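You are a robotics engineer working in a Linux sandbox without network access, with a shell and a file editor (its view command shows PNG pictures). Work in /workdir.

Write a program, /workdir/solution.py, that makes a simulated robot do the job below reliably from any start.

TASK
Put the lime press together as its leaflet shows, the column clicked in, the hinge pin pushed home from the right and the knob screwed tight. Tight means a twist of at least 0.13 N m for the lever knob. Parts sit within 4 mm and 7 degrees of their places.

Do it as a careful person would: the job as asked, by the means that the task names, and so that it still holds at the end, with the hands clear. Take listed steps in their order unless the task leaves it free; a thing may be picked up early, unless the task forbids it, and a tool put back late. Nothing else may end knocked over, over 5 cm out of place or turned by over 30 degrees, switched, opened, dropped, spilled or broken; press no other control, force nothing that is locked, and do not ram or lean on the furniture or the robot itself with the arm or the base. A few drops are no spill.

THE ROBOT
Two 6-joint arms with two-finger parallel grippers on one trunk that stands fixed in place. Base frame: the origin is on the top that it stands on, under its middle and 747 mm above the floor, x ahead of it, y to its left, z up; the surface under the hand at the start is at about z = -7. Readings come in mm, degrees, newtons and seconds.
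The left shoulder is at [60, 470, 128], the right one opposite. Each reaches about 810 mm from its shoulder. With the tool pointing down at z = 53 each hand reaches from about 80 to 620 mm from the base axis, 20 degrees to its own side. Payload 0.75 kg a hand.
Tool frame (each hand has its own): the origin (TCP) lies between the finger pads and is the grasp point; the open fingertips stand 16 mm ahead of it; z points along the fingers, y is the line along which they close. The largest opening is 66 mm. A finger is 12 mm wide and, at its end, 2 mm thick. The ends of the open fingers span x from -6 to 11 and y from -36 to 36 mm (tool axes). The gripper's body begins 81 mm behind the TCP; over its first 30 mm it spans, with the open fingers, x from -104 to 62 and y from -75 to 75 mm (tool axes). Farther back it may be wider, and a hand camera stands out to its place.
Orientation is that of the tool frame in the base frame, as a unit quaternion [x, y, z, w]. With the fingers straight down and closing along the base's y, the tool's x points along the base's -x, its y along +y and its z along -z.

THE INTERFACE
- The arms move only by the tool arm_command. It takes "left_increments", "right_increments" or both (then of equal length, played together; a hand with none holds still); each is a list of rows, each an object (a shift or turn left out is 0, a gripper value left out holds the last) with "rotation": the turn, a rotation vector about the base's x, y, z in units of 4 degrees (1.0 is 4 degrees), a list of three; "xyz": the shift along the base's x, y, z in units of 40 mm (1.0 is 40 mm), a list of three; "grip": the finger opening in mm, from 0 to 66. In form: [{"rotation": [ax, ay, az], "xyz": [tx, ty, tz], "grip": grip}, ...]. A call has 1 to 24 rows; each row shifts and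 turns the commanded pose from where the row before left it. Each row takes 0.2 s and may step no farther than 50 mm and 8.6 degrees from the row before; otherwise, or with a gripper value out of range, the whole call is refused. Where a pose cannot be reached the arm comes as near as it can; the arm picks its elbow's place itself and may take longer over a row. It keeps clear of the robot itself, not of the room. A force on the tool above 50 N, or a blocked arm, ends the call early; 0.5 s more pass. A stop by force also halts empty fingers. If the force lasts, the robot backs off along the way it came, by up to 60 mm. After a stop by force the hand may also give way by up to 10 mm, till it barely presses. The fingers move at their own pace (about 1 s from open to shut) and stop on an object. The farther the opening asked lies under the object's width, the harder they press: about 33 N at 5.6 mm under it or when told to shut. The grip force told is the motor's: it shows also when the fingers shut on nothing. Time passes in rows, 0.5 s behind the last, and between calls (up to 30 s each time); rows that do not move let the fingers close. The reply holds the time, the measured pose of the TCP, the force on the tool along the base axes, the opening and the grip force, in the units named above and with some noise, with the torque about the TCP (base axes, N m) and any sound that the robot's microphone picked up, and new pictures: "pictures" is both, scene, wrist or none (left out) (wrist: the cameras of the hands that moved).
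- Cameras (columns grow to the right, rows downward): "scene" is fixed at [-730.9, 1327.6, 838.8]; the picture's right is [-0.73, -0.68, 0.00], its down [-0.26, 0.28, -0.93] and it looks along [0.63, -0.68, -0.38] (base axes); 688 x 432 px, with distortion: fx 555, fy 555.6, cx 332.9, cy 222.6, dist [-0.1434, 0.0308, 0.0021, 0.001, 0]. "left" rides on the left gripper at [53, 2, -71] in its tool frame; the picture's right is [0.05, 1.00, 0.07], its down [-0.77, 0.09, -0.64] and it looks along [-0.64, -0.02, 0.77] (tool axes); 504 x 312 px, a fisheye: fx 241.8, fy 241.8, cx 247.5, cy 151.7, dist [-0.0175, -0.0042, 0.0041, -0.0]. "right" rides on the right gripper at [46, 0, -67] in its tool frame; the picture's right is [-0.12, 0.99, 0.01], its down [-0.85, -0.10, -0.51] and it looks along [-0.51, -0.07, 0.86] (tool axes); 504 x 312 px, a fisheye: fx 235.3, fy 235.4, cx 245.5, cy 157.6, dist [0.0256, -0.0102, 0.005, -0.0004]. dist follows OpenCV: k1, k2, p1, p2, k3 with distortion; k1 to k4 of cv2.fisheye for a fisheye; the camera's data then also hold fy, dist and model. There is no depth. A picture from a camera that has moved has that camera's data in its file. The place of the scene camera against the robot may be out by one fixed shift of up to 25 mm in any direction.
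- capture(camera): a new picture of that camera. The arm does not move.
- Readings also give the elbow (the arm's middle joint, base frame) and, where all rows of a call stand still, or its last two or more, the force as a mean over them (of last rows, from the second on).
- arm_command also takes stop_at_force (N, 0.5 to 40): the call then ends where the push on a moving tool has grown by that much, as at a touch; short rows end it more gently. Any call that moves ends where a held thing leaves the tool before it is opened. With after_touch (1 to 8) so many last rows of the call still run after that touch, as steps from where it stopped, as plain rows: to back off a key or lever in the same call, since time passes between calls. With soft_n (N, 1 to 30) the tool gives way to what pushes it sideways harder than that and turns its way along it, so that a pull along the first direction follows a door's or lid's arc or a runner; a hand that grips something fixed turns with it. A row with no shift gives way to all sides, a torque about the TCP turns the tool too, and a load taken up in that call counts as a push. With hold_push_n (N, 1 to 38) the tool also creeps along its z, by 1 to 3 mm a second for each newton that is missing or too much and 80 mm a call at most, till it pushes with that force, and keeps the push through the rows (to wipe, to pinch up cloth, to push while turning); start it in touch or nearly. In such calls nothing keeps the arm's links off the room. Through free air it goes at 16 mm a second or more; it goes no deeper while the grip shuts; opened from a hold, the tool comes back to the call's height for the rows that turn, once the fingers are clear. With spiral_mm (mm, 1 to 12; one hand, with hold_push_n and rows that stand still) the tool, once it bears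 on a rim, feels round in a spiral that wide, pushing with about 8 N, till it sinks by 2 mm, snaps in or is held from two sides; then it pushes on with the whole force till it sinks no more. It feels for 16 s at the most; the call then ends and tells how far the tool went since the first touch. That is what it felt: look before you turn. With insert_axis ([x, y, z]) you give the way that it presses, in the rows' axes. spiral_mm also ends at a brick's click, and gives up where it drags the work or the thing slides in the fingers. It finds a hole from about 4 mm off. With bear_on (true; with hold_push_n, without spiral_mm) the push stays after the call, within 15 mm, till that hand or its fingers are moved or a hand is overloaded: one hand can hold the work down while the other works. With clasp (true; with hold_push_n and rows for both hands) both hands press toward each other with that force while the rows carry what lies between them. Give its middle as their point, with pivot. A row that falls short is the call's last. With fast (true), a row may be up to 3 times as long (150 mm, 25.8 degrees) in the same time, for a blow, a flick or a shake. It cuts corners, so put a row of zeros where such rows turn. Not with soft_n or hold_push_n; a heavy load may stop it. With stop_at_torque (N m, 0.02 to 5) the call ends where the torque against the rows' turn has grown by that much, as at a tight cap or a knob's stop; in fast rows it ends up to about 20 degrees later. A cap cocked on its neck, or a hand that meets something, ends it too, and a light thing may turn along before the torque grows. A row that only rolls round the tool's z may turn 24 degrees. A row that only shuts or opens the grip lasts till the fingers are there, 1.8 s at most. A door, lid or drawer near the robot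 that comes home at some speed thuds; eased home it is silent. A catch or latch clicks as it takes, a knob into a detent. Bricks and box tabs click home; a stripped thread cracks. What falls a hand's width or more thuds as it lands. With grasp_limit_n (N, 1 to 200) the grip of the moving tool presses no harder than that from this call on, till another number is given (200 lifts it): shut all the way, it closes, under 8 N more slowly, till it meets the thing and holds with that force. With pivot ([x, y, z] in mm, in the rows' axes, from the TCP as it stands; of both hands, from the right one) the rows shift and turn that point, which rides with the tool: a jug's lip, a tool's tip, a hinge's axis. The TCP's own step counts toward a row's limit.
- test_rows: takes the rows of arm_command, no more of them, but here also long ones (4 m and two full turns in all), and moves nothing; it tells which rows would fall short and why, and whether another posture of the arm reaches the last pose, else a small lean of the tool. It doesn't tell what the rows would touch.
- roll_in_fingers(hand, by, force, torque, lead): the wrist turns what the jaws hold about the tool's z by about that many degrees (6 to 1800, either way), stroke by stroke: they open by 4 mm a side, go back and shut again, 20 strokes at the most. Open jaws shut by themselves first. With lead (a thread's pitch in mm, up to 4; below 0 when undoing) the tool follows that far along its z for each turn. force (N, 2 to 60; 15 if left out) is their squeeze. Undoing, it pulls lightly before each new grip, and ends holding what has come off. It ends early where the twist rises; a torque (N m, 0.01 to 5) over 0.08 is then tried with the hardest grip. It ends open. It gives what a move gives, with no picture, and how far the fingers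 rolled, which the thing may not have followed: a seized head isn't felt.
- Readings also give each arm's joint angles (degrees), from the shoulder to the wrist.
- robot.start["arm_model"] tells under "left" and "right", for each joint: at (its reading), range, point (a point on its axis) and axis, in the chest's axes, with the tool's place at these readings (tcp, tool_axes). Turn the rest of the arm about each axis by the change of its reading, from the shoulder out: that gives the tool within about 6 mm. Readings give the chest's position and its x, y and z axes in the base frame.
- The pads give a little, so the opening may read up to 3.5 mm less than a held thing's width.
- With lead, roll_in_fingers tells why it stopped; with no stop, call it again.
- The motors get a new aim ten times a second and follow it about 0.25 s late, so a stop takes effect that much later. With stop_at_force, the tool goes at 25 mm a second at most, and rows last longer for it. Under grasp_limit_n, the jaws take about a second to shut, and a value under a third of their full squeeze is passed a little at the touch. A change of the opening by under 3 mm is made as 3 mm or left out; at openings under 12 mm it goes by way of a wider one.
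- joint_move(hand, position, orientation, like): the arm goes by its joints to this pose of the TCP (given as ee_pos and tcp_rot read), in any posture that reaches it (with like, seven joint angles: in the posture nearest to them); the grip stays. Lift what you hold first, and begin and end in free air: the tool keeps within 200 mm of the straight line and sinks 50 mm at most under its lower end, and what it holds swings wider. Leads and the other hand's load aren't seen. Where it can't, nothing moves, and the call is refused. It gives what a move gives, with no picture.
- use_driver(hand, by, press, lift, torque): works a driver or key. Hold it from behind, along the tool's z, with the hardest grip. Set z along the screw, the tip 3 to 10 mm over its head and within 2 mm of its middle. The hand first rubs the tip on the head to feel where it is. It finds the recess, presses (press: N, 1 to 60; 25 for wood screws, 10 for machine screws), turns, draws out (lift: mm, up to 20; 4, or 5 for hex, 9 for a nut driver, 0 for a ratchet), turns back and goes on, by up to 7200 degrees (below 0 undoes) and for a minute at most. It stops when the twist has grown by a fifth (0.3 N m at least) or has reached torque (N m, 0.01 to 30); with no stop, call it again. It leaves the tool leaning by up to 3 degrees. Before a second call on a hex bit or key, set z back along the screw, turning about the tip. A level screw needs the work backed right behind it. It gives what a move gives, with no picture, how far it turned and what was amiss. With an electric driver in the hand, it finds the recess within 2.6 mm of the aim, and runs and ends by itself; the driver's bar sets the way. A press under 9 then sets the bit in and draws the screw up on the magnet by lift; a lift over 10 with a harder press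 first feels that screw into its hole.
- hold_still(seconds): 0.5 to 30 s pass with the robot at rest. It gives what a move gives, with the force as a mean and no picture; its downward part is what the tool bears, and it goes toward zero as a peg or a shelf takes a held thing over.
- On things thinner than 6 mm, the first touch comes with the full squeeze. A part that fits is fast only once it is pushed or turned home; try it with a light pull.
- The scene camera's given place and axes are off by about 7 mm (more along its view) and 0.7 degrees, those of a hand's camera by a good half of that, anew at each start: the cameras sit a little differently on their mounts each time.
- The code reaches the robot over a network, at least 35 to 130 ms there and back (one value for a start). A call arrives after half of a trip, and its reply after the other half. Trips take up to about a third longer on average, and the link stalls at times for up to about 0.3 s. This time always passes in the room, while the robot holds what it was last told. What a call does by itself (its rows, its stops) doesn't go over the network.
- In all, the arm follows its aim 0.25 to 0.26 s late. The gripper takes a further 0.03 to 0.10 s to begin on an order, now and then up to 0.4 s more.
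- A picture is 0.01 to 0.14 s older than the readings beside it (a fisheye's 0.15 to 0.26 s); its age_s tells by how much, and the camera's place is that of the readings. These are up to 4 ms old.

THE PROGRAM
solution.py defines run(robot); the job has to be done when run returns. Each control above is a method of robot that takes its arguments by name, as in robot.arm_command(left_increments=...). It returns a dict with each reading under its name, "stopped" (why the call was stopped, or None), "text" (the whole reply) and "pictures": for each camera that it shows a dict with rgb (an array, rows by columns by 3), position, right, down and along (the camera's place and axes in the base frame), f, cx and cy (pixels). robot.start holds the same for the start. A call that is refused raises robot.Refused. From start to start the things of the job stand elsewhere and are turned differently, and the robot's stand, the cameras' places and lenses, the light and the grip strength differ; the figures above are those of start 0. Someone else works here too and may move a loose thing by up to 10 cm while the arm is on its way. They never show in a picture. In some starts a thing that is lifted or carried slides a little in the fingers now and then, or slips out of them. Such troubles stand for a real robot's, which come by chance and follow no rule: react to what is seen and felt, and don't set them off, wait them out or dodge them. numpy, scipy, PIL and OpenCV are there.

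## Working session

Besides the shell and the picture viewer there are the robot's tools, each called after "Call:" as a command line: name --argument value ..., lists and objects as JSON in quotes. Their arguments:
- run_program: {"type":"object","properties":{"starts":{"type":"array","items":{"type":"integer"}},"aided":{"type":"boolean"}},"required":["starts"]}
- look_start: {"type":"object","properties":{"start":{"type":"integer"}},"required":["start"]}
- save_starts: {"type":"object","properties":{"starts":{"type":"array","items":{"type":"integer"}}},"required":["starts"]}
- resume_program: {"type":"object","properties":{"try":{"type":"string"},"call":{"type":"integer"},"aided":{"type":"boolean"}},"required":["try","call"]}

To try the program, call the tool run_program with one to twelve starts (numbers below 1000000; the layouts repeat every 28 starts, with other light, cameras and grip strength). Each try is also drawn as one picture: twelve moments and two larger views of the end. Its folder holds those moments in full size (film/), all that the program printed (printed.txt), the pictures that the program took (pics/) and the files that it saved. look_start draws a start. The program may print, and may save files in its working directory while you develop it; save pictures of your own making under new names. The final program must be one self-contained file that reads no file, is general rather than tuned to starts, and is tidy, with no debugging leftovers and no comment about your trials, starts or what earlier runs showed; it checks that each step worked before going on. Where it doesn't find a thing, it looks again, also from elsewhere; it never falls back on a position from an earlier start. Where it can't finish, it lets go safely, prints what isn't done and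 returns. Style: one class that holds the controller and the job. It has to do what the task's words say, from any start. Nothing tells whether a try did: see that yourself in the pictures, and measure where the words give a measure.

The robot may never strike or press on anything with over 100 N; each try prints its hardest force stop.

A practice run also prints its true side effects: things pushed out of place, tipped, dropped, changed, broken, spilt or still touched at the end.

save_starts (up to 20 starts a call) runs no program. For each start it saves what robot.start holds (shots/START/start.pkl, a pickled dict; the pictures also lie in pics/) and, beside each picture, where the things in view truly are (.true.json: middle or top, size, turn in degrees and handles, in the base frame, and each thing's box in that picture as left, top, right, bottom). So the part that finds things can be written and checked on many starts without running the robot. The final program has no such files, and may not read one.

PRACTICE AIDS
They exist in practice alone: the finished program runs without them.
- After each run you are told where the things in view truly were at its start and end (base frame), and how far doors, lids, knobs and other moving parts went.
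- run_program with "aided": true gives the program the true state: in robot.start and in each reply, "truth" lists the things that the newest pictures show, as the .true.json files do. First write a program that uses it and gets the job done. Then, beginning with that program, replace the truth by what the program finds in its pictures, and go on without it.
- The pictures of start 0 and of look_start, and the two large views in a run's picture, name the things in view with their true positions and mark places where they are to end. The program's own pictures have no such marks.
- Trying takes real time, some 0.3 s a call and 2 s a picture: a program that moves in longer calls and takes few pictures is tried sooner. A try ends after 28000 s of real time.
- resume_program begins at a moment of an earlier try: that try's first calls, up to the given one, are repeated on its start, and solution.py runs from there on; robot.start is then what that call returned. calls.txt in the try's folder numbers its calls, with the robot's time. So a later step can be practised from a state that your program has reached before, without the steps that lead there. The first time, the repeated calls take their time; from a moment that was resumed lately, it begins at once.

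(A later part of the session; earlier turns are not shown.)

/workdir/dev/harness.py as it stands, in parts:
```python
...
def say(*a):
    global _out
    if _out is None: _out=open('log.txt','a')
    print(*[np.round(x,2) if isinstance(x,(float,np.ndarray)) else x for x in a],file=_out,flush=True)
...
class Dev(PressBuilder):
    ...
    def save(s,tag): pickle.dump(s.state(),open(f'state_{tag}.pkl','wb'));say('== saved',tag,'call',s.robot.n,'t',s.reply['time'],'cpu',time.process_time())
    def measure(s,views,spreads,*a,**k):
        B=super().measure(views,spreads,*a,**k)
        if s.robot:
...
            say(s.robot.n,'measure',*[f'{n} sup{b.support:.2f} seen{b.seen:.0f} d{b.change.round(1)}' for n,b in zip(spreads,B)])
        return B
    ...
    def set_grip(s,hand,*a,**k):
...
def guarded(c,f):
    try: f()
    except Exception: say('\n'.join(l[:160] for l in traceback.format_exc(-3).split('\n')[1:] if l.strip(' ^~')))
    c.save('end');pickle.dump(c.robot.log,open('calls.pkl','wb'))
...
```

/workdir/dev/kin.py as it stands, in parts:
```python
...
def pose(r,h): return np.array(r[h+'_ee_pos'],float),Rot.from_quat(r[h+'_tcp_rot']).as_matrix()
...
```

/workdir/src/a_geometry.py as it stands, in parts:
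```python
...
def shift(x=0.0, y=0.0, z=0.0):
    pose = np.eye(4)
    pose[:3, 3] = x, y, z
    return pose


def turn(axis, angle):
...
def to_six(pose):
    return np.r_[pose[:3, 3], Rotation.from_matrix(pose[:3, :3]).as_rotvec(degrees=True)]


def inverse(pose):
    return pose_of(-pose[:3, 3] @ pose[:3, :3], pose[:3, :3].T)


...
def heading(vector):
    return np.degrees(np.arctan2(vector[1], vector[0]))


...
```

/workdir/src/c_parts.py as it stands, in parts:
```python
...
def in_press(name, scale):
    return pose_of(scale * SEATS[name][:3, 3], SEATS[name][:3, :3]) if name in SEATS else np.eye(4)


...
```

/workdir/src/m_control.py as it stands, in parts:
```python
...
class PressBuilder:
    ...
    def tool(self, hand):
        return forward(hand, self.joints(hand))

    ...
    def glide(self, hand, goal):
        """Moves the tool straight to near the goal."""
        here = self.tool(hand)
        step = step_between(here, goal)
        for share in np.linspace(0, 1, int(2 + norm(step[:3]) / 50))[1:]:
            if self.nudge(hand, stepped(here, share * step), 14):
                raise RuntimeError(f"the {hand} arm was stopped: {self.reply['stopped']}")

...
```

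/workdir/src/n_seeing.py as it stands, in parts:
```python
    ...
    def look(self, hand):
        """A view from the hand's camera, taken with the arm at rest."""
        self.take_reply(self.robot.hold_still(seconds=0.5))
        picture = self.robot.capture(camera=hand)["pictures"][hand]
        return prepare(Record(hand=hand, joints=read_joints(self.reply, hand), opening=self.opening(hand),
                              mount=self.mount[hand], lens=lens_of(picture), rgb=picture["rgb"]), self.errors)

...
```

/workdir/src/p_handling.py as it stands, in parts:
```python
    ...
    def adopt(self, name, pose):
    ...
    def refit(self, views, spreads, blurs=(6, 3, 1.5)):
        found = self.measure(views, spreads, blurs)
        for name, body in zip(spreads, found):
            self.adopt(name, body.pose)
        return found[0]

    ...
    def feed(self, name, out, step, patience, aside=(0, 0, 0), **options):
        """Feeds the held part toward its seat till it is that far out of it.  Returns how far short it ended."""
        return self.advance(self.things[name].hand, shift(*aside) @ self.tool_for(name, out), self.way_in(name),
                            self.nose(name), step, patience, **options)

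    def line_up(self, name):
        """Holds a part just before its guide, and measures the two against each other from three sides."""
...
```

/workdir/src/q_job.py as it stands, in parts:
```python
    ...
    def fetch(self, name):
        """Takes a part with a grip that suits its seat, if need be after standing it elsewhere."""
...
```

```bash
cd /workdir && cat src/p_handling.py src/q_job.py src/d_fit.py; cat dev/harness.py dev/lib.py solution.py dev/lg dev/show.py dev/calls.py dev/ed.py
```

```text
    # ------------------------------------------------------------ measuring from close by

    def hands(self):
        return [body_of(hand_shape(round(self.opening(hand))), self.tool(hand)) for hand in HANDS]

    def measure(self, views, spreads, blurs):
        """Fits the named things to the views, as the first view's hand sees them, and returns the fitted copies.

        The name "press" stands for all that has been put together so far.
        """
        bodies, named = [], list(spreads)
        for name, spread in spreads.items():
            known = self.things["base" if name == "press" else name]
            shape, pose, about = known.shape, known.pose, None
            if name == "press":
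                shape, named = press_shape(tuple(self.done), self.scale), named + self.done
            elif known.hand:
                about, pinch = self.tool(known.hand) @ shift(*PAD), known.pinch @ shift(*PAD)
                pose = about @ from_six(to_six(inverse(about) @ pose @ pinch) * (1, 0, 1, 0, 1, 0)) @ inverse(pinch)
            bodies.append(body_of(shape, pose, np.array(spread), about, known.hand))
        others = [body for name, body in self.things.items() if name not in named]
        self.fitted = fit(views, bodies, others + self.hands(), blurs, views[0].hand)
        return bodies

    def adopt(self, name, pose):
        if name == "press":
            for part in self.done:
                self.things[part].pose = pose @ self.in_press(part)
        else:
            body = self.things[name]
            body.pose = pose
            if body.hand:
                body.grip = inverse(self.tool(body.hand)) @ pose

    def refit(self, views, spreads, blurs=(6, 3, 1.5)):
        found = self.measure(views, spreads, blurs)
        for name, body in zip(spreads, found):
            self.adopt(name, body.pose)
        return found[0]

    def watch_post(self, hand, point, sight, reserved):
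        """A posture in which the other hand sees the point along about this heading, clear of the reserved cloud."""
        other, options = OTHER[hand], []
        cloud = np.c_[self.obstacles(other), reserved.T]
        screens = [body for body in (self.hands()[HANDS.index(hand)], self.load(hand)) if body]
        screens = np.concatenate([apply(body.pose, body.shape.faces) for body in screens])
        for way, tilt, distance in itertools.product(range(0, 360, 15), (15, 30, 45), (50, 80, 120, 170)):
            q = joints_for(other, shift(*point) @ turn("z", way) @ turn("y", -tilt) @ DOWN @ shift(z=-distance), 8)
            cost = strain(q) + 8 * np.sin(np.radians(way - sight)) ** 2 + distance / 40 + abs(tilt - 35) / 20
            options.append((cost, way, q))
        for cost, way, q in sorted(options, key=lambda option: option[0]):
            if cost < np.inf and arm_room(other, q, OPEN, cloud, self.table) > 28:
                if not hidden(screens, (forward(other, q) @ self.mount[other])[:3, 3], point[None] - 20 * UP)[0]:
                    return Record(hand=other, posture=q, sight=way)
        return Record(hand=other, posture=PARKED[other], sight=sight)

    def view_from(self, post):
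        self.travel(post.hand, post.posture)
        return self.look(post.hand)

    # ------------------------------------------------------------ taking and leaving

    def grasp(self, name, way):
        """Looks at a part from just above it, goes down and shuts the fingers on it."""
        hand, body = way.hand, self.things[name]
        body.pose = way.start
        self.travel(OTHER[hand], PARKED[OTHER[hand]])
        self.travel(hand, joints_for(hand, body.pose @ way.grip.tool @ shift(z=-BACK_OFF)), OPEN)
        found = self.measure([self.look(hand)], {name: (3, 3, 0.7, 1, 1, 3)}, (6, 3, 1.5))[0]
        self.adopt(name, found.pose)
        tool = body.pose @ way.grip.tool
        self.set_grip(hand, way.grip.opening)
        self.advance(hand, tool, tool[:3, 2], step=16, patience=10)
        self.note_lead(hand)
        self.set_grip(hand, 0, grasp_limit_n=200)
        body.hand, body.pinch = hand, way.grip.tool
        self.adopt(name, body.pose)

    def take(self, name, way):
        self.grasp(name, way)
        self.glide(way.hand, shift(z=LIFT + 15 * (name == "column")) @ self.tool(way.hand))
        found = self.measure([self.look(way.hand)], {name: IN_HAND}, (6, 3, 1.5))[0]
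        self.adopt(name, found.pose)

    def let_go(self, name):
        body = self.things[name]
        hand = body.hand
        self.relax(hand)
        self.set_grip(hand, self.opening(hand) + 8)
        body.hand = None
        self.glide(hand, self.tool(hand) @ shift(z=-BACK_OFF))
        self.set_grip(hand, OPEN)

    def put_down(self, name, goal):
        """Stands the held part on the table."""
        body = self.things[name]
        hand, tool = body.hand, goal @ inverse(body.grip)
        self.travel(hand, joints_for(hand, shift(z=LIFT) @ tool))
        self.advance(hand, shift(z=4) @ tool, -UP, body.pose[:3, 3], 18)
        self.advance(hand, shift(z=-7) @ tool, -UP, body.pose[:3, 3], 2, 4)
        self.let_go(name)
        self.refit([self.look(hand)], {name: (3, 3, 1, 1, 1, 3)})

    def slide_base(self, path):
        """Slides the base, which is too heavy to lift, along the path, with a new grip wherever that is needed."""
        cloud = self.obstacles(without=["base"])

        def stretch(way):
            postures = (joints_for(way.hand, pose @ way.grip.tool @ shift(z=back), 5)
                        for pose in path for back in (0, -BACK_OFF))
            return len(list(itertools.takewhile(
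                lambda q: strain(q) < 4 and arm_room(way.hand, q, OPEN, cloud, self.table) > 16, postures))) // 2

        while len(path) > 1:
            options = [(stretch(way), way) for way in self.ways("base", self.things["base"].pose, cloud)[:24]]
            count, way = max(options, key=lambda option: option[0], default=(0, None))
            if count < 2:
                return
            self.grasp("base", way)
            body = self.things["base"]
            stations = np.array([step_between(body.pose, pose) for pose in path[:count]]) * (1, 1, 0, 0, 0, 1)
            stations[:, 5], start = np.unwrap(stations[:, 5], period=360), body.pose
            for station in ndimage.uniform_filter1d(np.repeat(stations, [*[2] * (count - 1), 4], axis=0), 4, 0, mode="nearest"):
                here = self.tool(way.hand)
                miss = step_between(here, stepped(start, station) @ inverse(body.grip))
                if self.nudge(way.hand, stepped(here, 0.8 * miss * (1, 1, 0.3, 0.3, 0.3, 1))):
                    raise RuntimeError("the base doesn't slide")
            self.let_go("base")
            body.pose = shift(*body.pose[:2, 3], self.table) @ turn("z", heading(body.pose[:2, 0]))
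            self.refit([self.look(way.hand)], {"base": ON_TABLE})
            path = path[count - 1:]

    # ------------------------------------------------------------ fitting parts together

    def way_in(self, name):
        return self.seat(name)[:3, 0] if name == "pin" else -self.seat(name)[:3, 2]

    def depth(self, name):
        return self.scale * GUIDES[name][1]

    def nose(self, name, pose=None):
        return apply(self.things[name].pose if pose is None else pose, self.scale * np.array(NOSES.get(name, (0, 0, 0))))

    def tool_for(self, name, out):
        """The tool's pose that holds a part this far out of its seat."""
        body = self.things[name]
        return shift(*-out * self.way_in(name)) @ self.seat(name) @ body.spin @ inverse(body.grip)

    def feed(self, name, out, step, patience, aside=(0, 0, 0), **options):
        """Feeds the held part toward its seat till it is that far out of it.  Returns how far short it ended."""
        return self.advance(self.things[name].hand, shift(*aside) @ self.tool_for(name, out), self.way_in(name),
                            self.nose(name), step, patience, **options)

    def line_up(self, name):
        """Holds a part just before its guide, and measures the two against each other from three sides."""
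        body, guide, depth = self.things[name], GUIDES[name][0], self.depth(name)
        hand = body.hand
        self.travel(hand, joints_for(hand, self.tool_for(name, depth + 22)))
        sweep = [self.tool_for(name, depth), self.tool_for(name, 0), self.tool_for(name, 0) @ shift(z=-BACK_OFF)]
        reserved = [arm_cloud(hand, joints_for(hand, pose)) for pose in sweep]
        reserved += [apply(pose @ body.grip, body.shape.cloud) for pose in sweep[:2]]
        mouth = self.nose(name, sweep[0] @ body.grip)
        post = self.watch_post(hand, mouth, heading(self.things["base"].pose[:2, 0]), reserved[0])
        self.refit([self.view_from(post), self.look(hand)][::-1], {name: IN_HAND, "press": ON_TABLE})
        self.feed(name, depth + 10, 6, 10)
        views = [self.look(hand), self.view_from(post),
                 self.view_from(self.watch_post(hand, mouth, post.sight + 90, np.concatenate(reserved)))]
        self.refit(views, {name: IN_HAND, "press": ON_TABLE}, (4, 2))
        self.refit(views, {name: IN_HAND, guide: IN_PLAY}, (2, 1, 0.7))
        self.note_lead(hand)

    def enter(self, name):
        """Tries the held part lightly on each ledge of its guide, a little aside each time, till it goes past."""
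        hand, way, along = self.things[name].hand, self.way_in(name), self.things["base"].pose[:3, 0]
        axes = np.array([along, np.cross(way, along)])
        for level, *widths in LEDGES.get(name, ()):
            out = self.depth(name) - self.scale * level
            for peck in PECKS:
                if self.feed(name, out - 4.5, 1.5, 3.5, np.multiply(peck, widths) @ axes) < 2.5:
                    break
                self.relax(hand)
                self.advance(hand, self.tool_for(name, out + 4), -way, step=2.5, steer=0)
            else:
                return False
            felt = axes @ step_between(self.tool_for(name, 0), self.tool(hand))[:3] * np.equal(widths, 1)
            guide = self.things[GUIDES[name][0]]
            guide.pose = shift(*felt @ axes) @ guide.pose
        return True

    def misfit(self, name):
        """Measures a part that has been left on the press: how well it is seen, and how far it is off its seat."""
        views = [self.look(hand) for hand in HANDS]
        self.adopt("press", self.things["base"].pose)
        self.adopt(name, self.seat(name))
        found = self.refit(views, {name: (3, 3, 3, 2, 2, 2), "press": ON_TABLE})
        return found.support, to_six(inverse(self.seat(name)) @ found.pose)

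    # ------------------------------------------------------------ the job

    def shift_part(self, name, move):
        if not move:
            raise RuntimeError(f"no hand can move the {name}")
        self.take(name, move)
        self.put_down(name, move.goal)

    def fetch(self, name):
        """Takes a part with a grip that suits its seat, if need be after standing it elsewhere."""
        base = self.things["base"].pose
        limit = self.fitting_cost(name, base, None) + DETOUR[name] + 1
        for _ in range(3):
            cloud = self.obstacles(without=[name])
            move = self.best_move(name, self.ways(name, self.things[name].pose, cloud), self.seat(name), cloud, True)
            aside = None if move and move.cost < limit else self.move_aside(name, base)
            if move and not (aside and aside.cost + aside.onward + DETOUR[name] < move.cost):
                self.take(name, move)
                self.things[name].spin = move.spin
                return move
            self.shift_part(name, aside)
        raise RuntimeError(f"no grip brings the {name} to its seat")

# ---------------------------------------------------------------- fitting shapes to pictures


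def channels(rgb):
    """The smoothed picture with its greenness as a fourth channel."""
    image = cv2.GaussianBlur(rgb.astype(np.float32), (0, 0), 0.7)
    return np.dstack([image, 150 * (image[..., 1] - image[..., 0]) / (image[..., 1] + image[..., 0] + 30)])


def body_of(shape, pose, spread=None, about=None, hand=None):
    """A shape at a pose.  With a spread (three shifts and turns in the frame about) a fit may move it."""
    about = shift(*apply(pose, shape.middle)) if about is None else about
    return Record(shape=shape, pose=pose, spread=spread, about=about, hand=hand, support=0.0, seen=0.0)


def visible_edges(view, body, bodies):
    """The body's edge points that show in a view, with their pixels and normals there."""
    eye = view.pose[:3, 3]
    local, normal, weight, tone, keep = contours(body.shape, apply(inverse(body.pose), eye))
    world = apply(body.pose, local)
    spots = project(view, world)
    shown = sample(view.clear, spots[None], cv2.INTER_NEAREST)[0] > 0 if len(spots) else np.zeros(0, bool)
    for other in bodies:
        if other is not body:
            middle = apply(other.pose, other.shape.middle) - eye
            near = np.flatnonzero(shown & (norm(np.cross(unit(world - eye), middle)) < other.shape.radius))
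            if len(near):
                back = inverse(other.pose)
                lifted = world[near] + 1.5 * unit(eye - world[near])
                shown[near] = ~hidden(other.shape.faces, apply(back, eye), apply(back, lifted))
    across = project(view, apply(body.pose, local + 0.1 * normal)) - spots
    weight = np.minimum(weight * view.lens.focal[0] / norm(world - eye) / 4, 1.5)
    return Record(view=view, body=body, local=local[shown], spots=spots[shown], across=unit(across[shown]),
                  weight=weight[shown], tone=tone[shown], keep=keep[shown])


def find_steps(edges, reach):
    """Adds the steps in colour that cross each edge point's normal: their offsets and how plain they are."""
    offsets = np.arange(-reach - 1, reach + 1.1, 0.5)
    across, aside = edges.across[:, None], (edges.across @ [[0, 1], [-1, 0]])[:, None]
    line = edges.spots[:, None] + offsets[:, None] * across
    rows = [sample(edges.view.image, line + k * aside, cv2.INTER_CUBIC) for k in (-1.5, 0, 1.5)]
    mean = sum(rows) / 3
    step = mean[:, :-2] - mean[:, 2:]
    slope = norm(step)
    suits = 0.4 + 0.6 * np.clip(2 * dot(unit(step[:, 1:-1]), edges.tone[:, None]), -0.5, 1)
    suits[~edges.tone.any(axis=1)] = 1
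    skew = norm(rows[2] - rows[0])[:, 2:-2] / 3
    before, peak, after = slope[:, :-2], slope[:, 1:-1], slope[:, 2:]
    plain = (peak > before) * (peak >= after) * peak ** 2 / (peak ** 2 + edges.view.grain ** 2)
    plain *= (peak ** 2 / (peak ** 2 + 2 * skew ** 2 + 1e-6)) ** 2
    plain *= suits ** 2 * peak / (ndimage.maximum_filter1d(suits * peak, 13, axis=1) + 1e-6)
    place = offsets[2:-2] + 0.25 * np.clip((after - before) / (2 * peak - before - after + 1e-6), -1, 1)
    best = np.argsort(-plain, axis=1)[:, :6]
    edges.place, edges.plain = (np.take_along_axis(x, best, axis=1) for x in (place, plain))


def pull_of(edges, blur):
    """World points, their pixel gradients, how far the picture's steps pull them, and how surely."""
< truncated lines 280-282 >
...(spots[:3] - spots[3], edges.across).T / 0.1
    miss = edges.place - dot(spots[3] - edges.spots, edges.across)[:, None]
    share = edges.plain * np.exp(-0.5 * (miss / blur) ** 2)
    total = share.sum(axis=1)
    return world, slope, dot(share ** 2, miss) / (dot(share, share) + 1e-12), total / (total + 0.15)


def twist_rows(world, slope, frame):
    axes = frame[:3, :3]
    return np.c_[slope @ axes, np.radians(np.cross(world - frame[:3, 3], slope) @ axes)]


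def gather_edges(views, bodies, blockers, reach):
    found = [visible_edges(view, body, [*bodies, *blockers]) for view in views for body in bodies]
    found = [edges for edges in found if len(edges.spots) > 3]
    for edges in found:
        find_steps(edges, reach)
    return found


def fit(views, bodies, blockers=(), blurs=(4, 2, 1), leader=None):
    """Moves the bodies that have a spread onto the edges in the views, and rates how well all are borne out.

    Each view may be a little off, except against what its own hand holds.  With a leader, things are placed
    as that hand sees them.
    """
    wobble = {hand: np.repeat((0.4, 0.08), 3) * (1 if leader is None else 0.1 if hand == leader else 3)
              for hand in HANDS}
    views = [Record(**{**vars(view), "about": view.pose, "spread": wobble[view.hand]}) for view in views]
    free = [body for body in bodies if body.spread is not None] + views
    starts = [item.pose for item in free]
    slot = {id(item): slice(6 * k, 6 * k + 6) for k, item in enumerate(free)}
    prior = np.concatenate([item.spread for item in free]) ** -2.0
    state, found, normal = np.zeros(len(prior)), [], np.diag(prior)
    for blur in blurs:
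        found = gather_edges(views, bodies, blockers, 2 + 2.5 * blur)
        for softness in blur * np.array([1, 1, 0.85, 0.7, 0.6]):
            normal, drive = np.diag(prior), -prior * state
            for edges in found:
                world, slope, miss, sure = pull_of(edges, softness)
                rows = np.zeros((len(world), len(state)))
                if edges.body.spread is not None:
                    rows[:, slot[id(edges.body)]] = twist_rows(world, slope, edges.body.about)
                if edges.body.hand != edges.view.hand:
                    rows[:, slot[id(edges.view)]] = -twist_rows(world, slope, edges.view.about)
                weighted = rows.T * (edges.weight * sure / (0.7 + 0.3 * softness) ** 2)
                normal, drive = normal + weighted @ rows, drive + weighted @ miss
            state += np.linalg.solve(normal, drive)
            for item, start in zip(free, starts):
                item.pose = item.about @ from_six(state[slot[id(item)]]) @ inverse(item.about) @ start
    doubt = np.sqrt(np.diag(np.linalg.inv(normal)))
    for body in bodies:
        own = [edges for edges in found if edges.body is body]
        body.seen = sum(edges.weight.sum() for edges in own)
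        body.support = sum(edges.weight @ pull_of(edges, 0.6)[3] for edges in own) / (body.seen + 3)
        if body.spread is not None:
            body.change, body.doubt = state[slot[id(body)]], doubt[slot[id(body)]]
    return views

"""Development wrapper: counts calls, logs them, saves states and fits."""
import lib,traceback
from lib import *
class Spy:
    def __init__(s,r,n=0): s.r=r;s.start=r.start;s.Refused=r.Refused;s.n=n;s.log=[];s.truth={}
    def __getattr__(s,k):
        def f(**kw):
            rep=getattr(s.r,k)(**kw);s.n+=1;s.log.append((s.n,k,kw,{a:b for a,b in rep.items() if a not in('pictures','truth')}))
            for t in rep.get('truth') or []: s.truth[NAMES.get(t['name'],t['name'])]=t
            if rep.get('stopped'): say(s.n,'STOPPED',rep['stopped'])
            for l in rep['text'].split('\n'):
                if 'sound' in l.lower() or 'hear' in l.lower(): say(s.n,'SOUND',l[:200])
            return rep
        return f
_out=None
def say(*a):
    global _out
    if _out is None: _out=open('log.txt','a')
    print(*[np.round(x,2) if isinstance(x,(float,np.ndarray)) else x for x in a],file=_out,flush=True)
def raw(v): return Record(**{k:x for k,x in vars(v).items() if k not in('image','clear')})
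class Dev(PressBuilder):
    def __init__(s,robot,state=None):
        s.shots=[]
        if state is None: super().__init__(Spy(robot))
        else: s.restore(pickle.load(open(state,'rb')) if isinstance(state,str) else state);s.robot=Spy(robot,s.n) if robot else None;s.reply=robot.start if robot else s.last
    def state(s):
        d={k:x for k,x in vars(s).items() if k not in('robot','reply','things','shots','fitted')}
        d['things']={n:Record(**{**vars(b),'shape':None}) for n,b in s.things.items()};d['n']=s.robot.n;d['last']={a:b for a,b in s.reply.items() if a not in('pictures','truth')};return pickle.loads(pickle.dumps(d))
    def restore(s,d):
        s.lead={h:np.zeros(6) for h in HANDS};s.done=['base'];s.sounds='';vars(s).update(d)
        for n,b in s.things.items(): b.shape=s.shape(n)
    def save(s,tag): pickle.dump(s.state(),open(f'state_{tag}.pkl','wb'));say('== saved',tag,'call',s.robot.n,'t',s.reply['time'],'cpu',time.process_time())
    def measure(s,views,spreads,*a,**k):
        B=super().measure(views,spreads,*a,**k)
        if s.robot:
            pickle.dump((s.state(),[raw(v) for v in views],spreads,a,[b.pose for b in B]+[v.pose for v in s.fitted]),open(f'm{s.robot.n:04d}.pkl','wb'))
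            say(s.robot.n,'measure',*[f'{n} sup{b.support:.2f} seen{b.seen:.0f} d{b.change.round(1)}' for n,b in zip(spreads,B)])
        return B
    def advance(s,hand,goal,*a,**k):
        n=s.robot.n;r=super().advance(hand,goal,*a,**k);say(s.robot.n,f'adv {r:.1f} n{s.robot.n-n}',step_between(s.tool(hand),goal)[:3].round(1),'F',np.round(s.reply[hand+'_force']).astype(int));return r
    def set_grip(s,hand,*a,**k):
        r=super().set_grip(hand,*a,**k);a[0]<1 and say(s.robot.n,'grip',s.opening(hand),s.reply[hand+'_gripper_force']);return r
def guarded(c,f):
    try: f()
    except Exception: say('\n'.join(l[:160] for l in traceback.format_exc(-3).split('\n')[1:] if l.strip(' ^~')))
    c.save('end');pickle.dump(c.robot.log,open('calls.pkl','wb'))
def shot(path):
    st,V,spreads,a,poses=pickle.load(open(path,'rb'));c=Dev(None,st);return c,[prepare(v,c.errors) for v in V],spreads,a,poses
import pickle,sys,glob,time,os
sys.path.insert(0,'/workdir/dev')
os.environ.setdefault('OPENBLAS_NUM_THREADS','1')
import linecache
_src=''.join(open(_f).read() for _f in sorted(glob.glob('/workdir/src/*.py')));linecache.cache['SRC']=(len(_src),None,_src.splitlines(True),'SRC');exec(compile(_src,'SRC','exec'))
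from mont import mont
np.set_printoptions(precision=2,suppress=True,linewidth=200)
NAMES={'lime press base':'base','steel juice cup':'cup','funnel holder':'holder','press funnel':'funnel','strainer cone':'cone','return spring':'spring','press head':'head','press lever':'lever','hinge pin':'pin','press column':'column','lever knob':'knob','press parts rack':'rack'}
def rawview(s,pose):
    p=s['pic'];img=channels(p['rgb'])
    dark=(cv2.GaussianBlur(p['rgb'].max(2),(0,0),2)<62).astype(np.uint8)&(img[...,1]<img[...,0]*1.2+3);dark=cv2.morphologyEx(dark,cv2.MORPH_OPEN,np.ones((5,5)));n,lab,st,_=cv2.connectedComponentsWithStats(dark)
    bad=np.isin(lab,[i for i in range(1,n) if st[i,4]>3000]);bad[[0,-1]]=1;bad[:,[0,-1]]=1
    return Record(hand=s['cam'],lens=lens_of(p),pose=pose,image=img,rgb=p['rgb'],clear=1-cv2.dilate(bad.astype(np.uint8),np.ones((9,9))),grain=5.,tag=s['tag'])
def load11():
    S=sum([pickle.load(open(f'/workdir/runs/{d}/log.pkl','rb'))['shots'] for d in ['005_start11','006_start11']],[])
    C=pickle.load(open('/workdir/dev/cal11.pkl','rb'))[0][0][1]
    return S,[rawview(s,c) for s,c in zip(S,C)]
def overlay(v,bodies,centre=None,half=None,n=480,blockers=(),draw=True):
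    if centre is None: x0=y0=0;k=n/504;size=(n,int(312*k))
    else:
        c=project(v,np.array(centre,float));h=half*v.lens.focal[0]/norm(centre-v.pose[:3,3]);x0,y0=c-h;k=n/(2*h);size=(n,n)
    im=cv2.warpAffine(np.ascontiguousarray(v.rgb[...,::-1]),np.array([[k,0,-k*x0],[0,k,-k*y0]]),size,flags=cv2.INTER_CUBIC)
    for i,b in enumerate(bodies if draw else []):
        e=visible_edges(v,b,[*bodies,*blockers])
        for s in (e.spots-[x0,y0])*k: cv2.circle(im,(int(s[0]*16),int(s[1]*16)),14,[(255,0,255),(0,0,255),(255,255,0),(0,255,255),(255,80,0)][i%5],-1,cv2.LINE_AA,4)
    return np.ascontiguousarray(im[::-1,::-1])
def plane(v,F,xr,yr,k=6,grid=10):
    x=np.arange(xr[0],xr[1],1/k);y=np.arange(yr[1],yr[0],-1/k);W=apply(F,np.stack(np.broadcast_arrays(x[None],y[:,None],0),-1))
    im=sample(np.ascontiguousarray(v.rgb[...,::-1]),project(v,W),cv2.INTER_CUBIC)
    for gx in range(int(np.ceil(xr[0]/grid))*grid,xr[1],grid):
        cv2.putText(im,str(gx),(int((gx-xr[0])*k)-6,10),0,.35,(255,255,255))
        for gy in range(int(np.ceil(yr[0]/grid))*grid,yr[1],grid):
            cv2.drawMarker(im,(int((gx-xr[0])*k),int((yr[1]-gy)*k)),(255,0,255),0,4)
            cv2.putText(im,str(gy),(0,int((yr[1]-gy)*k)+3),0,.35,(255,255,255))
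    return im
import json
def from_pics(d,start):
    st=pickle.load(open(f'/workdir/shots/{start}/start.pkl','rb'));S=[]
    for f in sorted(glob.glob(d+'/pics/*.json'))[3:]:
        p=json.load(open(f));h=f.split('_')[-1][:-5]
        if h not in HANDS: continue
        p['rgb']=cv2.imread(f[:-4]+'png')[...,::-1].copy();m=inverse(read_tool(st,h))@camera_pose(st['pictures'][h])
        S.append(dict(cam=h,pic=p,tag='',mount=m,q=joints_for(h,camera_pose(p)@inverse(m),-3)))
    return S
def truth_of(k):
    T={}
    for f in glob.glob(f'/workdir/shots/{k}/pics/*.true.json'):
        for t in json.load(open(f))['things']: T[NAMES.get(t['name'],t['name'])]=t
    return T
def true11():
    S,V=load11();o,MT=pickle.load(open('/workdir/dev/cal11.pkl','rb'));o=o[0][0]
    for s,v in zip(S,V):
        i=12*HANDS.index(v.hand);v.clear=clear_of_fingers(v.lens,MT[v.hand]@from_six(o[i+6:i+12]),s['read'][v.hand+'_opening'],v.rgb.shape)
    return S,V
def masked(v):
    im=(255*(v.rgb[...,::-1]/255.)**.6).astype(np.uint8).copy();cv2.drawContours(im,cv2.findContours(v.clear,cv2.RETR_LIST,1)[0],-1,(255,0,255));return im
K12=[0,1,3,6,9,10,13,15,18,19,22,26]
def survey_of(k): return pickle.load(open(f'/workdir/runs/011_start{k}/survey.pkl','rb'))[0]
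def true_pose(n,t,s):
    z=t['foot_top_z'][0];P=shift(*t['centre'][:2],z)
    if n=='pin': return P@turn('z',t['yaw']+180)@shift(-9.15*s)
    if n=='leaflet': return P@turn('z',t['yaw']+90)@shift(-t['size'][1]/2)
    return P@turn('z',t['yaw']-90)@shift(-s*dict(base=50,holder=45.6,head=42.5,lever=72.8).get(n,0))
def cal_of(k,f='cal12.pkl'):
    V=survey_of(k);e,z,L=pickle.load(open('/workdir/dev/'+f,'rb'))[k][:3]
    sights=[finger_sight([v for v in V if v.hand==h]) for h in HANDS]
    for v in V: prepare(v,e)
    return V,e,sights,[Record(a=V[i],b=V[j],one=a,two=b) for i,j,a,b in L]
def true_world(k):
    from mock import Mock
    c=PressBuilder(Mock(k));T=truth_of(k);T.update(json.load(open('/workdir/dev/extra_truth.json')).get(str(k),{}) if os.path.exists('/workdir/dev/extra_truth.json') else {});T['leaflet']=T.get('lime press leaflet');c.scale=T['base']['size'][1]/160;c.table=T['base']['foot_top_z'][0]
    for n in ('base',*SEATS,'leaflet'):
        if T.get(n): c.things[n]=body_of(c.shape(n),true_pose(n,T[n],c.scale));c.things[n].pose[2,3]=max(c.things[n].pose[2,3],c.table)
    y=T['column']['yaw']%180-270;c.things['rack']=body_of(c.shape('rack'),shift(*T['column']['centre'][:2],c.table)@turn('z',y)@shift(*-c.scale*COLUMN_IN_RACK[:2]))
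    return c,T
import sys; sys.path.insert(0,'/workdir/dev')
from harness import *
def run(robot):
    c=Dev(robot,'/workdir/runs/029_start11/state_end.pkl')
    def job():
        n='pin';h='right'
        def rel(): return to_six(inverse(c.seat(n)@c.things[n].spin)@c.things[n].pose)
        c.let_go(n);c.relax(h);c.glide(h,shift(z=40)@c.tool(h));c.set_grip(h,66);c.travel('left',PARKED['left'])
        def T(z): return c.things['lever'].pose@shift(0,(13.7-rel()[0])/2,24)@turn('z',180)@turn('y',-20)@DOWN@shift(-2.5,0,-16-z)
        c.travel(h,joints_for(h,T(35)))
        c.refit([c.look(h)],{n:(4,4,2,1,1,2),'lever':(4,4,2,1,1,2)});say(rel());c.save('over')
        t=T(4.5);c.advance(h,t,t[:3,2],step=3,patience=6);c.save('round')
        c.measure([c.look(h)],{n:(4,4,2,1,1,2),'lever':(4,4,2,1,1,2)},(2,1))
        for f in (2,4,6,8,11,14,18,22,27,200):
            c.set_grip(h,0,grasp_limit_n=f);c.take_reply(c.robot.hold_still(seconds=1.5));say(f,c.opening(h),c.reply[h+'_gripper_force'])
        c.measure([c.look(h)],{n:(4,4,2,1,1,2),'lever':(4,4,2,1,1,2)},(2,1))
    guarded(c,job)
#!/bin/bash
d=$(ls -d /workdir/runs/${1}* | tail -1); sed 's/  */ /g;s/\[ /[/g;s/np.float64//g' $d/log.txt
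"""show.py RUN call[n][:zoomhalf] ... : overlays of saved measurements (n = no marks)"""
from harness import *
d=sorted(glob.glob(f'/workdir/runs/{sys.argv[1]}*'))[-1];ims=[];zoom=any(':' in a for a in sys.argv[2:])
for a in sys.argv[2:]:
    a,_,z=a.partition(':');n=int(a.rstrip('n'));c,V,sp,_,poses=shot(f'{d}/m{n:04d}.pkl');B=[body_of(press_shape(tuple(c.done),c.scale) if k=='press' else c.shape(k),p) for k,p in zip(sp,poses)];k0=list(sp)[0]
    for v,p in zip(V,poses[len(sp):]): v.pose=p
    for v in V:
        im=overlay(v,B,*((apply(B[0].pose,c.scale*np.array(NOSES.get(k0,(0,0,0)))),float(z),380) if z else (None,None,504)),blockers=[b for k,b in c.things.items() if k not in sp and not('press' in sp and k in c.done)]+c.hands(),draw='n' not in a);cv2.putText(im,f'{n} {v.hand}',(4,14),0,.5,(255,255,255));ims.append(im)
cv2.imwrite('/tmp/a.png',mont(ims,min(len(ims),4 if zoom else 2 if len(ims) in(2,4) else 3)))
from harness import *
d=glob.glob(f'/workdir/runs/{sys.argv[1]}*')[0];h=sys.argv[2]
for n,k,kw,r in pickle.load(open(d+'/calls.pkl','rb')):
    if int(sys.argv[3])<=n<=int(sys.argv[4]) and k!='capture':
        R=kw.get(h+'_increments',[]);print(n,k[:4],len(R),'cmd',40*np.sum([x['xyz'] for x in R],axis=0).round(3) if R else '','pos',r[h+'_ee_pos'],'q',read_joints(r,h),'F',r[h+'_force'],'o',r[h+'_opening'],r[h+'_gripper_force'],r['stopped'] or '')
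def sub(f,a,b,n=1):
    f='/workdir/src/'+f;s=open(f).read();assert a in s,(f,a);assert n!=1 or s.count(a)==1,('many',a);open(f,'w').write(s.replace(a,b))
def between(f,a,b,new):
    f='/workdir/src/'+f;s=open(f).read();i=s.index(a);j=s.index(b,i+1) if b else len(s);open(f,'w').write(s[:i]+new+s[j:])
def redef(f,new):
    """replace the def whose name starts new"""
    import re
    new=new.strip('\n');head=re.search(r'^( *)def (\w+)\(',new,re.M);ind=head.group(1)
    f='/workdir/src/'+f;L=open(f).read().split('\n');i=next(k for k,l in enumerate(L) if l.startswith(head.group(0)))
    j=next((k for k in range(i+1,len(L)) if L[k].strip() and len(L[k])-len(L[k].lstrip())<=len(ind)),len(L))
    while not L[j-1].strip(): j-=1
    open(f,'w').write('\n'.join(L[:i]+new.split('\n')+L[j:]))
```

```bash
cd /workdir; cat dev/mock.py dev/t11.py dev/t8.py; ls runs runs/031_start11; cat runs/012_start11/solution.py 2>/dev/null | head -30; ls runs/031_start11/film
```

```text
from lib import *
class Mock:
    class Refused(Exception): pass
    def __init__(s,k):
        s.start=pickle.load(open(f'/workdir/shots/{k}/start.pkl','rb'));s.T={h:read_tool(s.start,h) for h in HANDS};s.g={h:66. for h in HANDS};s.t=0;s.calls=0;s.pics=0;s.width={h:0 for h in HANDS}
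    def reply(s):
        r=dict(stopped=None,text='',time=s.t,pictures={});s.calls+=1
        for h in HANDS:
            q=joints_for(h,s.T[h],-.9);assert q is not None
            r.update({h+'_ee_pos':s.T[h][:3,3],h+'_tcp_rot':Rotation.from_matrix(s.T[h][:3,:3]).as_quat(),h+'_joint angles':np.insert(q*JOINT_SIGN[h],2,0),h+'_opening':max(s.g[h],s.width[h]),h+'_force':[0,0,0],h+'_gripper_force':20})
        return r
    def arm_command(s,**k):
        for h in HANDS:
            for r in k.get(h+'_increments',[]):
                six=np.r_[np.array(r.get('xyz',[0,0,0]))*40.,np.array(r.get('rotation',[0,0,0]))*4.];assert norm(six[:3])<=50 and norm(six[3:])<=8.6,six
                s.T[h]=stepped(s.T[h],six);s.g[h]=r.get('grip',s.g[h]);s.t+=.2
        s.t+=.6;return s.reply()
    def hold_still(s,seconds): s.t+=seconds;return s.reply()
    def capture(s,camera): s.pics+=1;return s.start
from lib import *
for k in map(int,sys.argv[1:]):
    c,T=true_world(k);t=time.time();s=c.site_for_press();P=s.path[-1];o=f'{k} t{time.time()-t:.0f} {P[0,3]:.0f},{P[1,3]:.0f},{heading(P[:2,0]):.0f} n{len(s.path)} c{s.cost:.0f} '
    for n in s.blocking:
        m=c.move_aside(n,P,s.path);o+=f'[{n}:{m.hand[0]}{m.cost:.0f}]' if m else f'[{n} NONE]'
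        if m: c.things[n].pose=m.goal
    c.things['base'].pose=P
    for n in SEATS:
        cl=c.obstacles(without=[n]);W=c.ways(n,c.things[n].pose,cl);m=c.best_move(n,W,c.seat(n),cl,True,c.fitting_cost(n,P,None)+DETOUR[n]+1);o+=f' {n[:3]}:'
        if not m:
            a=c.move_aside(n,P);o+=f'({a.hand[0]}{a.cost:.0f})' if a else ''
            if a: m=c.best_move(n,c.ways(n,a.goal,cl),c.seat(n),cl,True)
        o+=f'{m.hand[0]}{m.cost:.0f}' if m else f'NONE({len(W)})';c.things[n].pose=c.seat(n)
    print(o,f'T{time.time()-t:.0f}',flush=True)
from lib import *
from mock import Mock
for k in map(int,sys.argv[1:]):
    c=PressBuilder(Mock(k));V=[prepare(v,c.errors) for v in survey_of(k)];T=truth_of(k);t=time.time()
    c.calibrate_on(V);t1=time.time();c.find_surroundings(V);t2=time.time();c.find_small_parts(V,(*ROUND,"pin"));s=c.scale
    off=step_between(true_pose('base',T['base'],s),c.things['base'].pose)[:3];o=f'{k} t{t1-t:.0f}+{t2-t1:.0f}+{time.time()-t2:.0f} cl{len(c.clutter)//3} ymin{c.clutter[:,1].min(initial=999):.0f} '
    for n,b in c.things.items():
        if n in T:
            e=step_between(true_pose(n,T[n],s),b.pose)-np.r_[off,0,0,0];o+=f"{n[:3]} {b.support*100:.0f} e{norm(e[:3]):.0f}"+('' if n in ROUND or abs(wrap(2*e[5]))<4 else f' y{e[5]:.0f}')+(f' tilt{angle_between(b.pose[:3,2],UP):.0f}/{T[n]["tilt"]}' if angle_between(b.pose[:3,2],UP)>3 or T[n]['tilt']>3 else '')+'|'
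    print(o,flush=True)
runs:
002_start1
004_start0
005_start11
006_start11
007_start26
008_start11
009_start11
010_start22
010_start3
011_start0
011_start1
011_start10
011_start13
011_start15
011_start18
011_start19
011_start22
011_start26
011_start3
011_start6
011_start9
012_start11
013_start11
014_start11
015_start11
016_start11
017_start11
018_start11
019_start11
020_start11
021_start11
022_start11
023_start11
024_start11
025_start11
026_start11
027_start11
028_start11
029_start11
030_start11
031_start11

runs/031_start11:
calls.pkl
calls.txt
film
film.png
log.txt
m0928.pkl
m0949.pkl
m0971.pkl
pics
printed.txt
solution.py
state_end.pkl
state_over.pkl
state_round.pkl
import sys; sys.path.insert(0,'/workdir/dev')
from harness import *
def run(robot):
    c=Dev(robot)
    def job():
        V=c.survey();c.calibrate_on(V);c.find_surroundings(V);c.find_small_parts(V,(*ROUND,'pin'));del V;c.done=['base'];c.save('survey')
        site=c.site_for_press();say(site)
        m=c.best_move('base',c.ways_to_take('base',c.things['base'].pose),site.pose,c.obstacles(without=['base']))
        c.take('base',m);c.put_down('base',m.goal);c.save('base')
        n='column';m=c.best_move(n,c.ways_to_take(n,c.things[n].pose),c.seat(n),c.obstacles(without=[n]),True)
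        c.take(n,m);c.line=L=c.line_up(n,m.spin);c.save('lined')
        c.advance(m.hand,shift(z=-8)@L.tool,L.way,L.nose,3,8)
        c.measure([c.look(h) for h in L.watchers],{n:IN_HAND,'base':(1,1,1,.3,.3,.7)},(2,1));c.save('in')
    guarded(c,job)
00_984s.png
01_984s.png
02_984s.png
03_1038s.png
04_1038s.png
05_1038s.png
06_1038s.png
07_1038s.png
08_1038s.png
09_1059s.png
10_1059s.png
11_1059s.png
```

```bash
cd /workdir && cat src/f_search.py; sed -n 1,30p src/e_calibrate.py
```

```text
# ---------------------------------------------------------------- searching the table

# Here places and turns on the table are complex numbers.
CHART_STEP = 2.0
WORK_AREA = (-30 - 600j, 720 + 420j)
VIVID = "vivid"


def flat(vectors):
    return vectors[..., 0] + 1j * vectors[..., 1]


def lattice(low, high, step):
    return np.arange(low.real, high.real, step) + 1j * np.arange(low.imag, high.imag, step)[:, None]


def at_height(places, z):
    return np.stack(np.broadcast_arrays(places.real, places.imag, z), axis=-1)


def tone_share(views, points, tone):
    """In what share of the views each point shows green, black or any vivid colour."""
    hits, count = np.zeros(len(points)), np.full(len(points), 0.3)
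    for view in views:
        if tone == GREEN:
            mask = (view.image[..., 3] > 7) & (view.image[..., 1] > 1.08 * view.image[..., 2])
        elif tone == BLACK:
            red = view.image[..., 0]
            mask = (red < 0.6 * np.median(red[view.clear > 0])) | (red < 0.6 * cv2.blur(red, (61, 61)))
            mask &= view.image[..., 3] < 12
        else:
            hue = np.log((view.image[..., 0:3:2] + 20) / (view.image[..., 1:2] + 20))
            wood = np.median(hue[view.clear > 0], axis=0)
            mask = norm(hue - np.clip(hue @ wood / (wood @ wood), 0, 1.3)[..., None] * wood) > 0.2
        spots = np.clip(project(view, points).round().astype(int), 0, np.subtract(mask.shape[::-1], 1))
        shown = view.clear[spots[:, 1], spots[:, 0]]
        hits += shown * cv2.dilate(mask.astype(np.uint8), np.ones((5, 5)))[spots[:, 1], spots[:, 0]]
        count += shown
    return hits / count


def under(body, places, margin):
    """Which places lie under a body, or within the margin of that."""
    rim = cv2.convexHull(apply(body.pose, body.shape.cloud)[:, :2].astype(np.float32))[:, 0] @ (1, 1j)
    sides = np.roll(rim, -1) - rim
    inside = np.abs(places - rim.mean()) < 2 * body.shape.radius + margin
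    inside[inside] = (((places[inside, None] - rim) / sides).imag * np.abs(sides)).min(axis=1, initial=999) > -margin
    return inside


def chart_of(view, places, z, tone, blur):
    """The view's edges as they fall on a level plane: their doubled direction, the tone's slope, and the mask."""
    spots = cv2.resize(project(view, at_height(cv2.resize(places.view(float).reshape(*places.shape, 2), None, fx=0.25,
                                                          fy=0.25) @ (1, 1j), z)), places.shape[::-1])
    image, clear = sample(view.image, spots), sample(view.clear, spots, cv2.INTER_NEAREST)
    dx, dy = (cv2.Sobel(image, -1, k, 1 - k, scale=1 / 8) for k in (1, 0))
    xx, yy, xy = (np.einsum("ijk,ijk->ij", a, b) for a, b in ((dx, dx), (dy, dy), (dx, dy)))
    gain, tone = clear / (xx + yy + np.float32(view.grain ** 2)), unit(np.array(tone)).astype(np.float32)
    field = np.dstack([(xx - yy) * gain, 2 * xy * gain, dx @ tone * np.sqrt(gain), dy @ tone * np.sqrt(gain)])
    return cv2.GaussianBlur(field, (0, 0), blur / CHART_STEP), clear


def templates_of(shape, rest, tone, count):
    """Edge points of the resting shape from 24 sides and 4 heights, and what a chart should hold at them."""
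    points, wanted = [], []
    for side, rise in np.ndindex(24, 4):
        eye = apply(turn("z", 15 * side) @ turn("y", -35 - 15 * rise), (max(350, 2 * shape.radius), 0, 0))
        local, normal, weight, tones, _ = contours(shape, apply(inverse(rest), eye))
        chosen = np.searchsorted(np.cumsum(weight), weight.sum() * (np.arange(count) + 0.5) / count)
        way = np.exp(-1j * np.angle(flat(normal[chosen] @ rest[:3, :3].T)))
        points.append(apply(rest, local[chosen]))
        wanted.append(np.c_[way ** 2, -way * (tones[chosen] @ unit(np.array(tone)))])
    return np.array(points, np.float32), np.array(wanted, np.complex64)


def search(views, shape, rest, tone, places, levels, yaws, step, count=40):
    """The poses in which the resting shape best matches the views, with their scores.

    Each of the places, which lie a step apart, is tried at its level and with each of the yaws.
    """
    points, wanted = templates_of(shape, rest, tone, count)
    offsets, heights, floor = flat(points), points[..., 2], levels.min()
    turns = np.tile(np.exp(1j * np.radians(yaws)), len(places)).astype(np.complex64)
    places, levels = np.repeat(places, len(yaws)).astype(np.complex64), np.repeat(levels, len(yaws)).astype(np.float32)
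    border = (np.abs(offsets).max() + min(1.5 * heights.max(), 300) + 10) * (1 + 1j)
    corner = complex(places.real.min(), places.imag.min()) - border
    area = lattice(corner, complex(places.real.max(), places.imag.max()) + border, CHART_STEP)
    total, shown = np.zeros(len(places)), np.full(len(places), 0.1 * len(views))
    for view in views:
        field, clear = chart_of(view, area, floor, tone, 0.4 * step)
        foot, height = complex(flat(view.pose[:3, 3])), float(view.pose[2, 3])
        reach = cv2.dilate(clear, np.ones((int(shape.radius / CHART_STEP),) * 2))
        cell = (places - corner) / CHART_STEP
        rise = np.degrees(np.arctan2(height - levels, np.abs(foot - places)))
        near = np.flatnonzero((reach[cell.imag.astype(int), cell.real.astype(int)] > 0) & (rise > 25))
        for some in np.array_split(near, 1 + len(near) // 4000) if len(near) else ():
            side = np.round(np.angle((foot - places[some]) / turns[some], deg=True) / 15).astype(int) % 24
            kind = 4 * side + np.clip(np.round((rise[some] - 35) / 15), 0, 3).astype(int)
            stretch = float(height - floor) / np.maximum(height - levels[some, None] - heights[kind], 20)
            spots = (places[some, None] - foot + turns[some, None] * offsets[kind]) * stretch + complex(foot - corner)
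            spots = (spots / CHART_STEP).view(np.float32).reshape(len(some), count, 2)
            match = np.einsum("ijk,ijk->ki", cv2.remap(field, spots, None, cv2.INTER_LINEAR).view(np.complex64),
                              wanted[kind])
            weight = np.sin(np.radians(rise[some])) ** 2 / count
            total[some] += weight * (match[0] / turns[some] ** 2 + match[1] / turns[some]).real
            shown[some] += weight * cv2.remap(clear, spots, None, cv2.INTER_NEAREST).sum(axis=1)
    score, found = total / shown, []
    while len(found) < 4 and score.max() > 0.6 * (found[0][0] if found else 0):
        best = score.argmax()
        pose = shift(*at_height(places[best], levels[best])) @ turn("z", np.angle(turns[best], deg=True)) @ rest
        found.append((score[best], pose))
        score[(np.abs(places - places[best]) < 25) & ((turns / turns[best]).real > 0)] = 0
    return found

# ---------------------------------------------------------------- calibration

# For each arm: the offsets of its six joints, then the shift and turn of its camera on the mount.
ERROR_SPREAD = np.array([1.2, 1.2, 1.2, 2.5, 2.5, 2.5, 4.5, 4.5, 4.5, 0.4, 0.4, 0.4])
ERROR_SLOT = {"left": slice(0, 12), "right": slice(12, 24)}


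def place_view(view, errors):
    """Sets the poses of a view's tool and camera from its readings."""
    own = errors[ERROR_SLOT[view.hand]]
    view.tool = forward(view.hand, view.joints + own[:6])
    view.pose = view.tool @ stepped(view.mount, own[6:])


def prepare(view, errors):
    """Readies a new view for fitting."""
    place_view(view, errors)
    view.clear = clear_of_fingers(view.lens, inverse(view.tool) @ view.pose, view.opening, view.rgb.shape)
    view.image = channels(view.rgb)
    steps = norm(view.image[::2, 1::2] - view.image[::2, ::2])
    view.grain = 1.5 + 2 * np.percentile(steps[view.clear[::2, ::2] > 0], 35)
    return view


def finger_sight(views):
    """A view in which the room is evened out, so that only the open fingers show."""
    image = channels(np.percentile([view.rgb for view in views], 65, axis=0))
    return Record(**{**vars(views[0]), "image": image, "grain": 12.0,
                     "clear": np.pad(np.ones(np.subtract(image.shape[:2], 8), np.uint8), 4),
```

View /workdir/runs/031_start11/film.png

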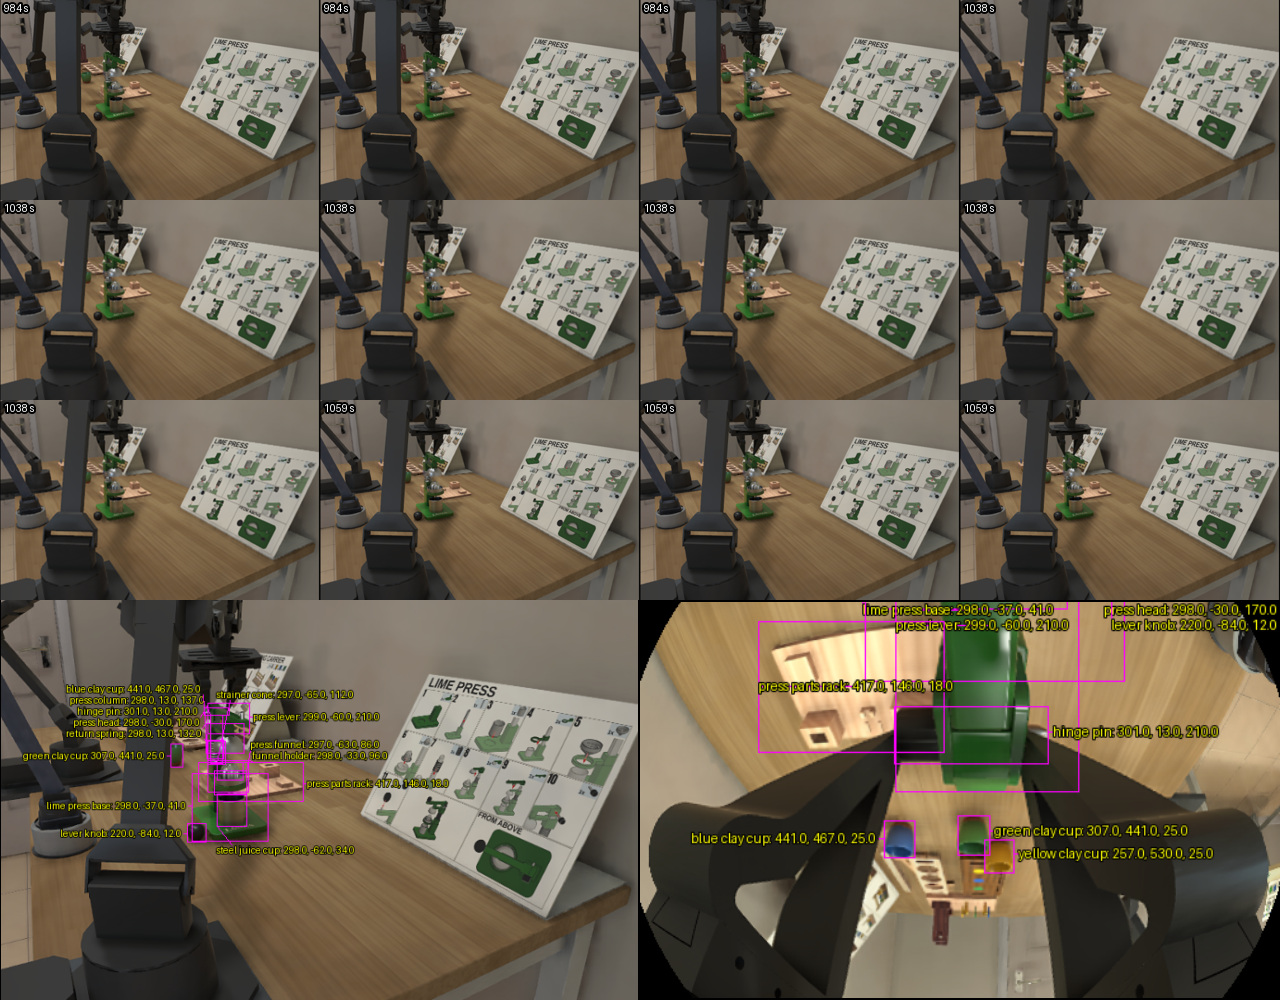

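```bash
cd /workdir && cat > solution.py <<'E'
import sys; sys.path.insert(0,'/workdir/dev')
from harness import *
def run(robot):
    c=Dev(robot,'/workdir/runs/031_start11/state_end.pkl')
    def job():
        h='right'
        c.set_grip(h,66);c.glide(h,c.tool(h)@shift(z=-60))
        c.done.append('pin');c.adopt('press',c.things['lever'].pose@inverse(c.in_press('lever')))
        b=c.things['base'];c.adopt('press',shift(*c.things['lever'].pose[:2,3],c.table)@turn('z',heading(b.pose[:2,0])))
        c.refit([c.look(h),c.look('left')],{'press':ON_TABLE});say(to_six(b.pose));c.save('pin')
        n='knob';m=c.fetch(n);c.save('knob_taken');c.line_up(n);c.save('knob_lined')
        c.feed(n,6,1.5,3.5);c.save('knob_on')
        c.measure([c.look(m.hand),c.look(OTHER[m.hand])],{n:IN_HAND,'lever':(2,2,3,1,3,1)},(4,2,1))
    guarded(c,job)
E
```

```text
(no output)
```

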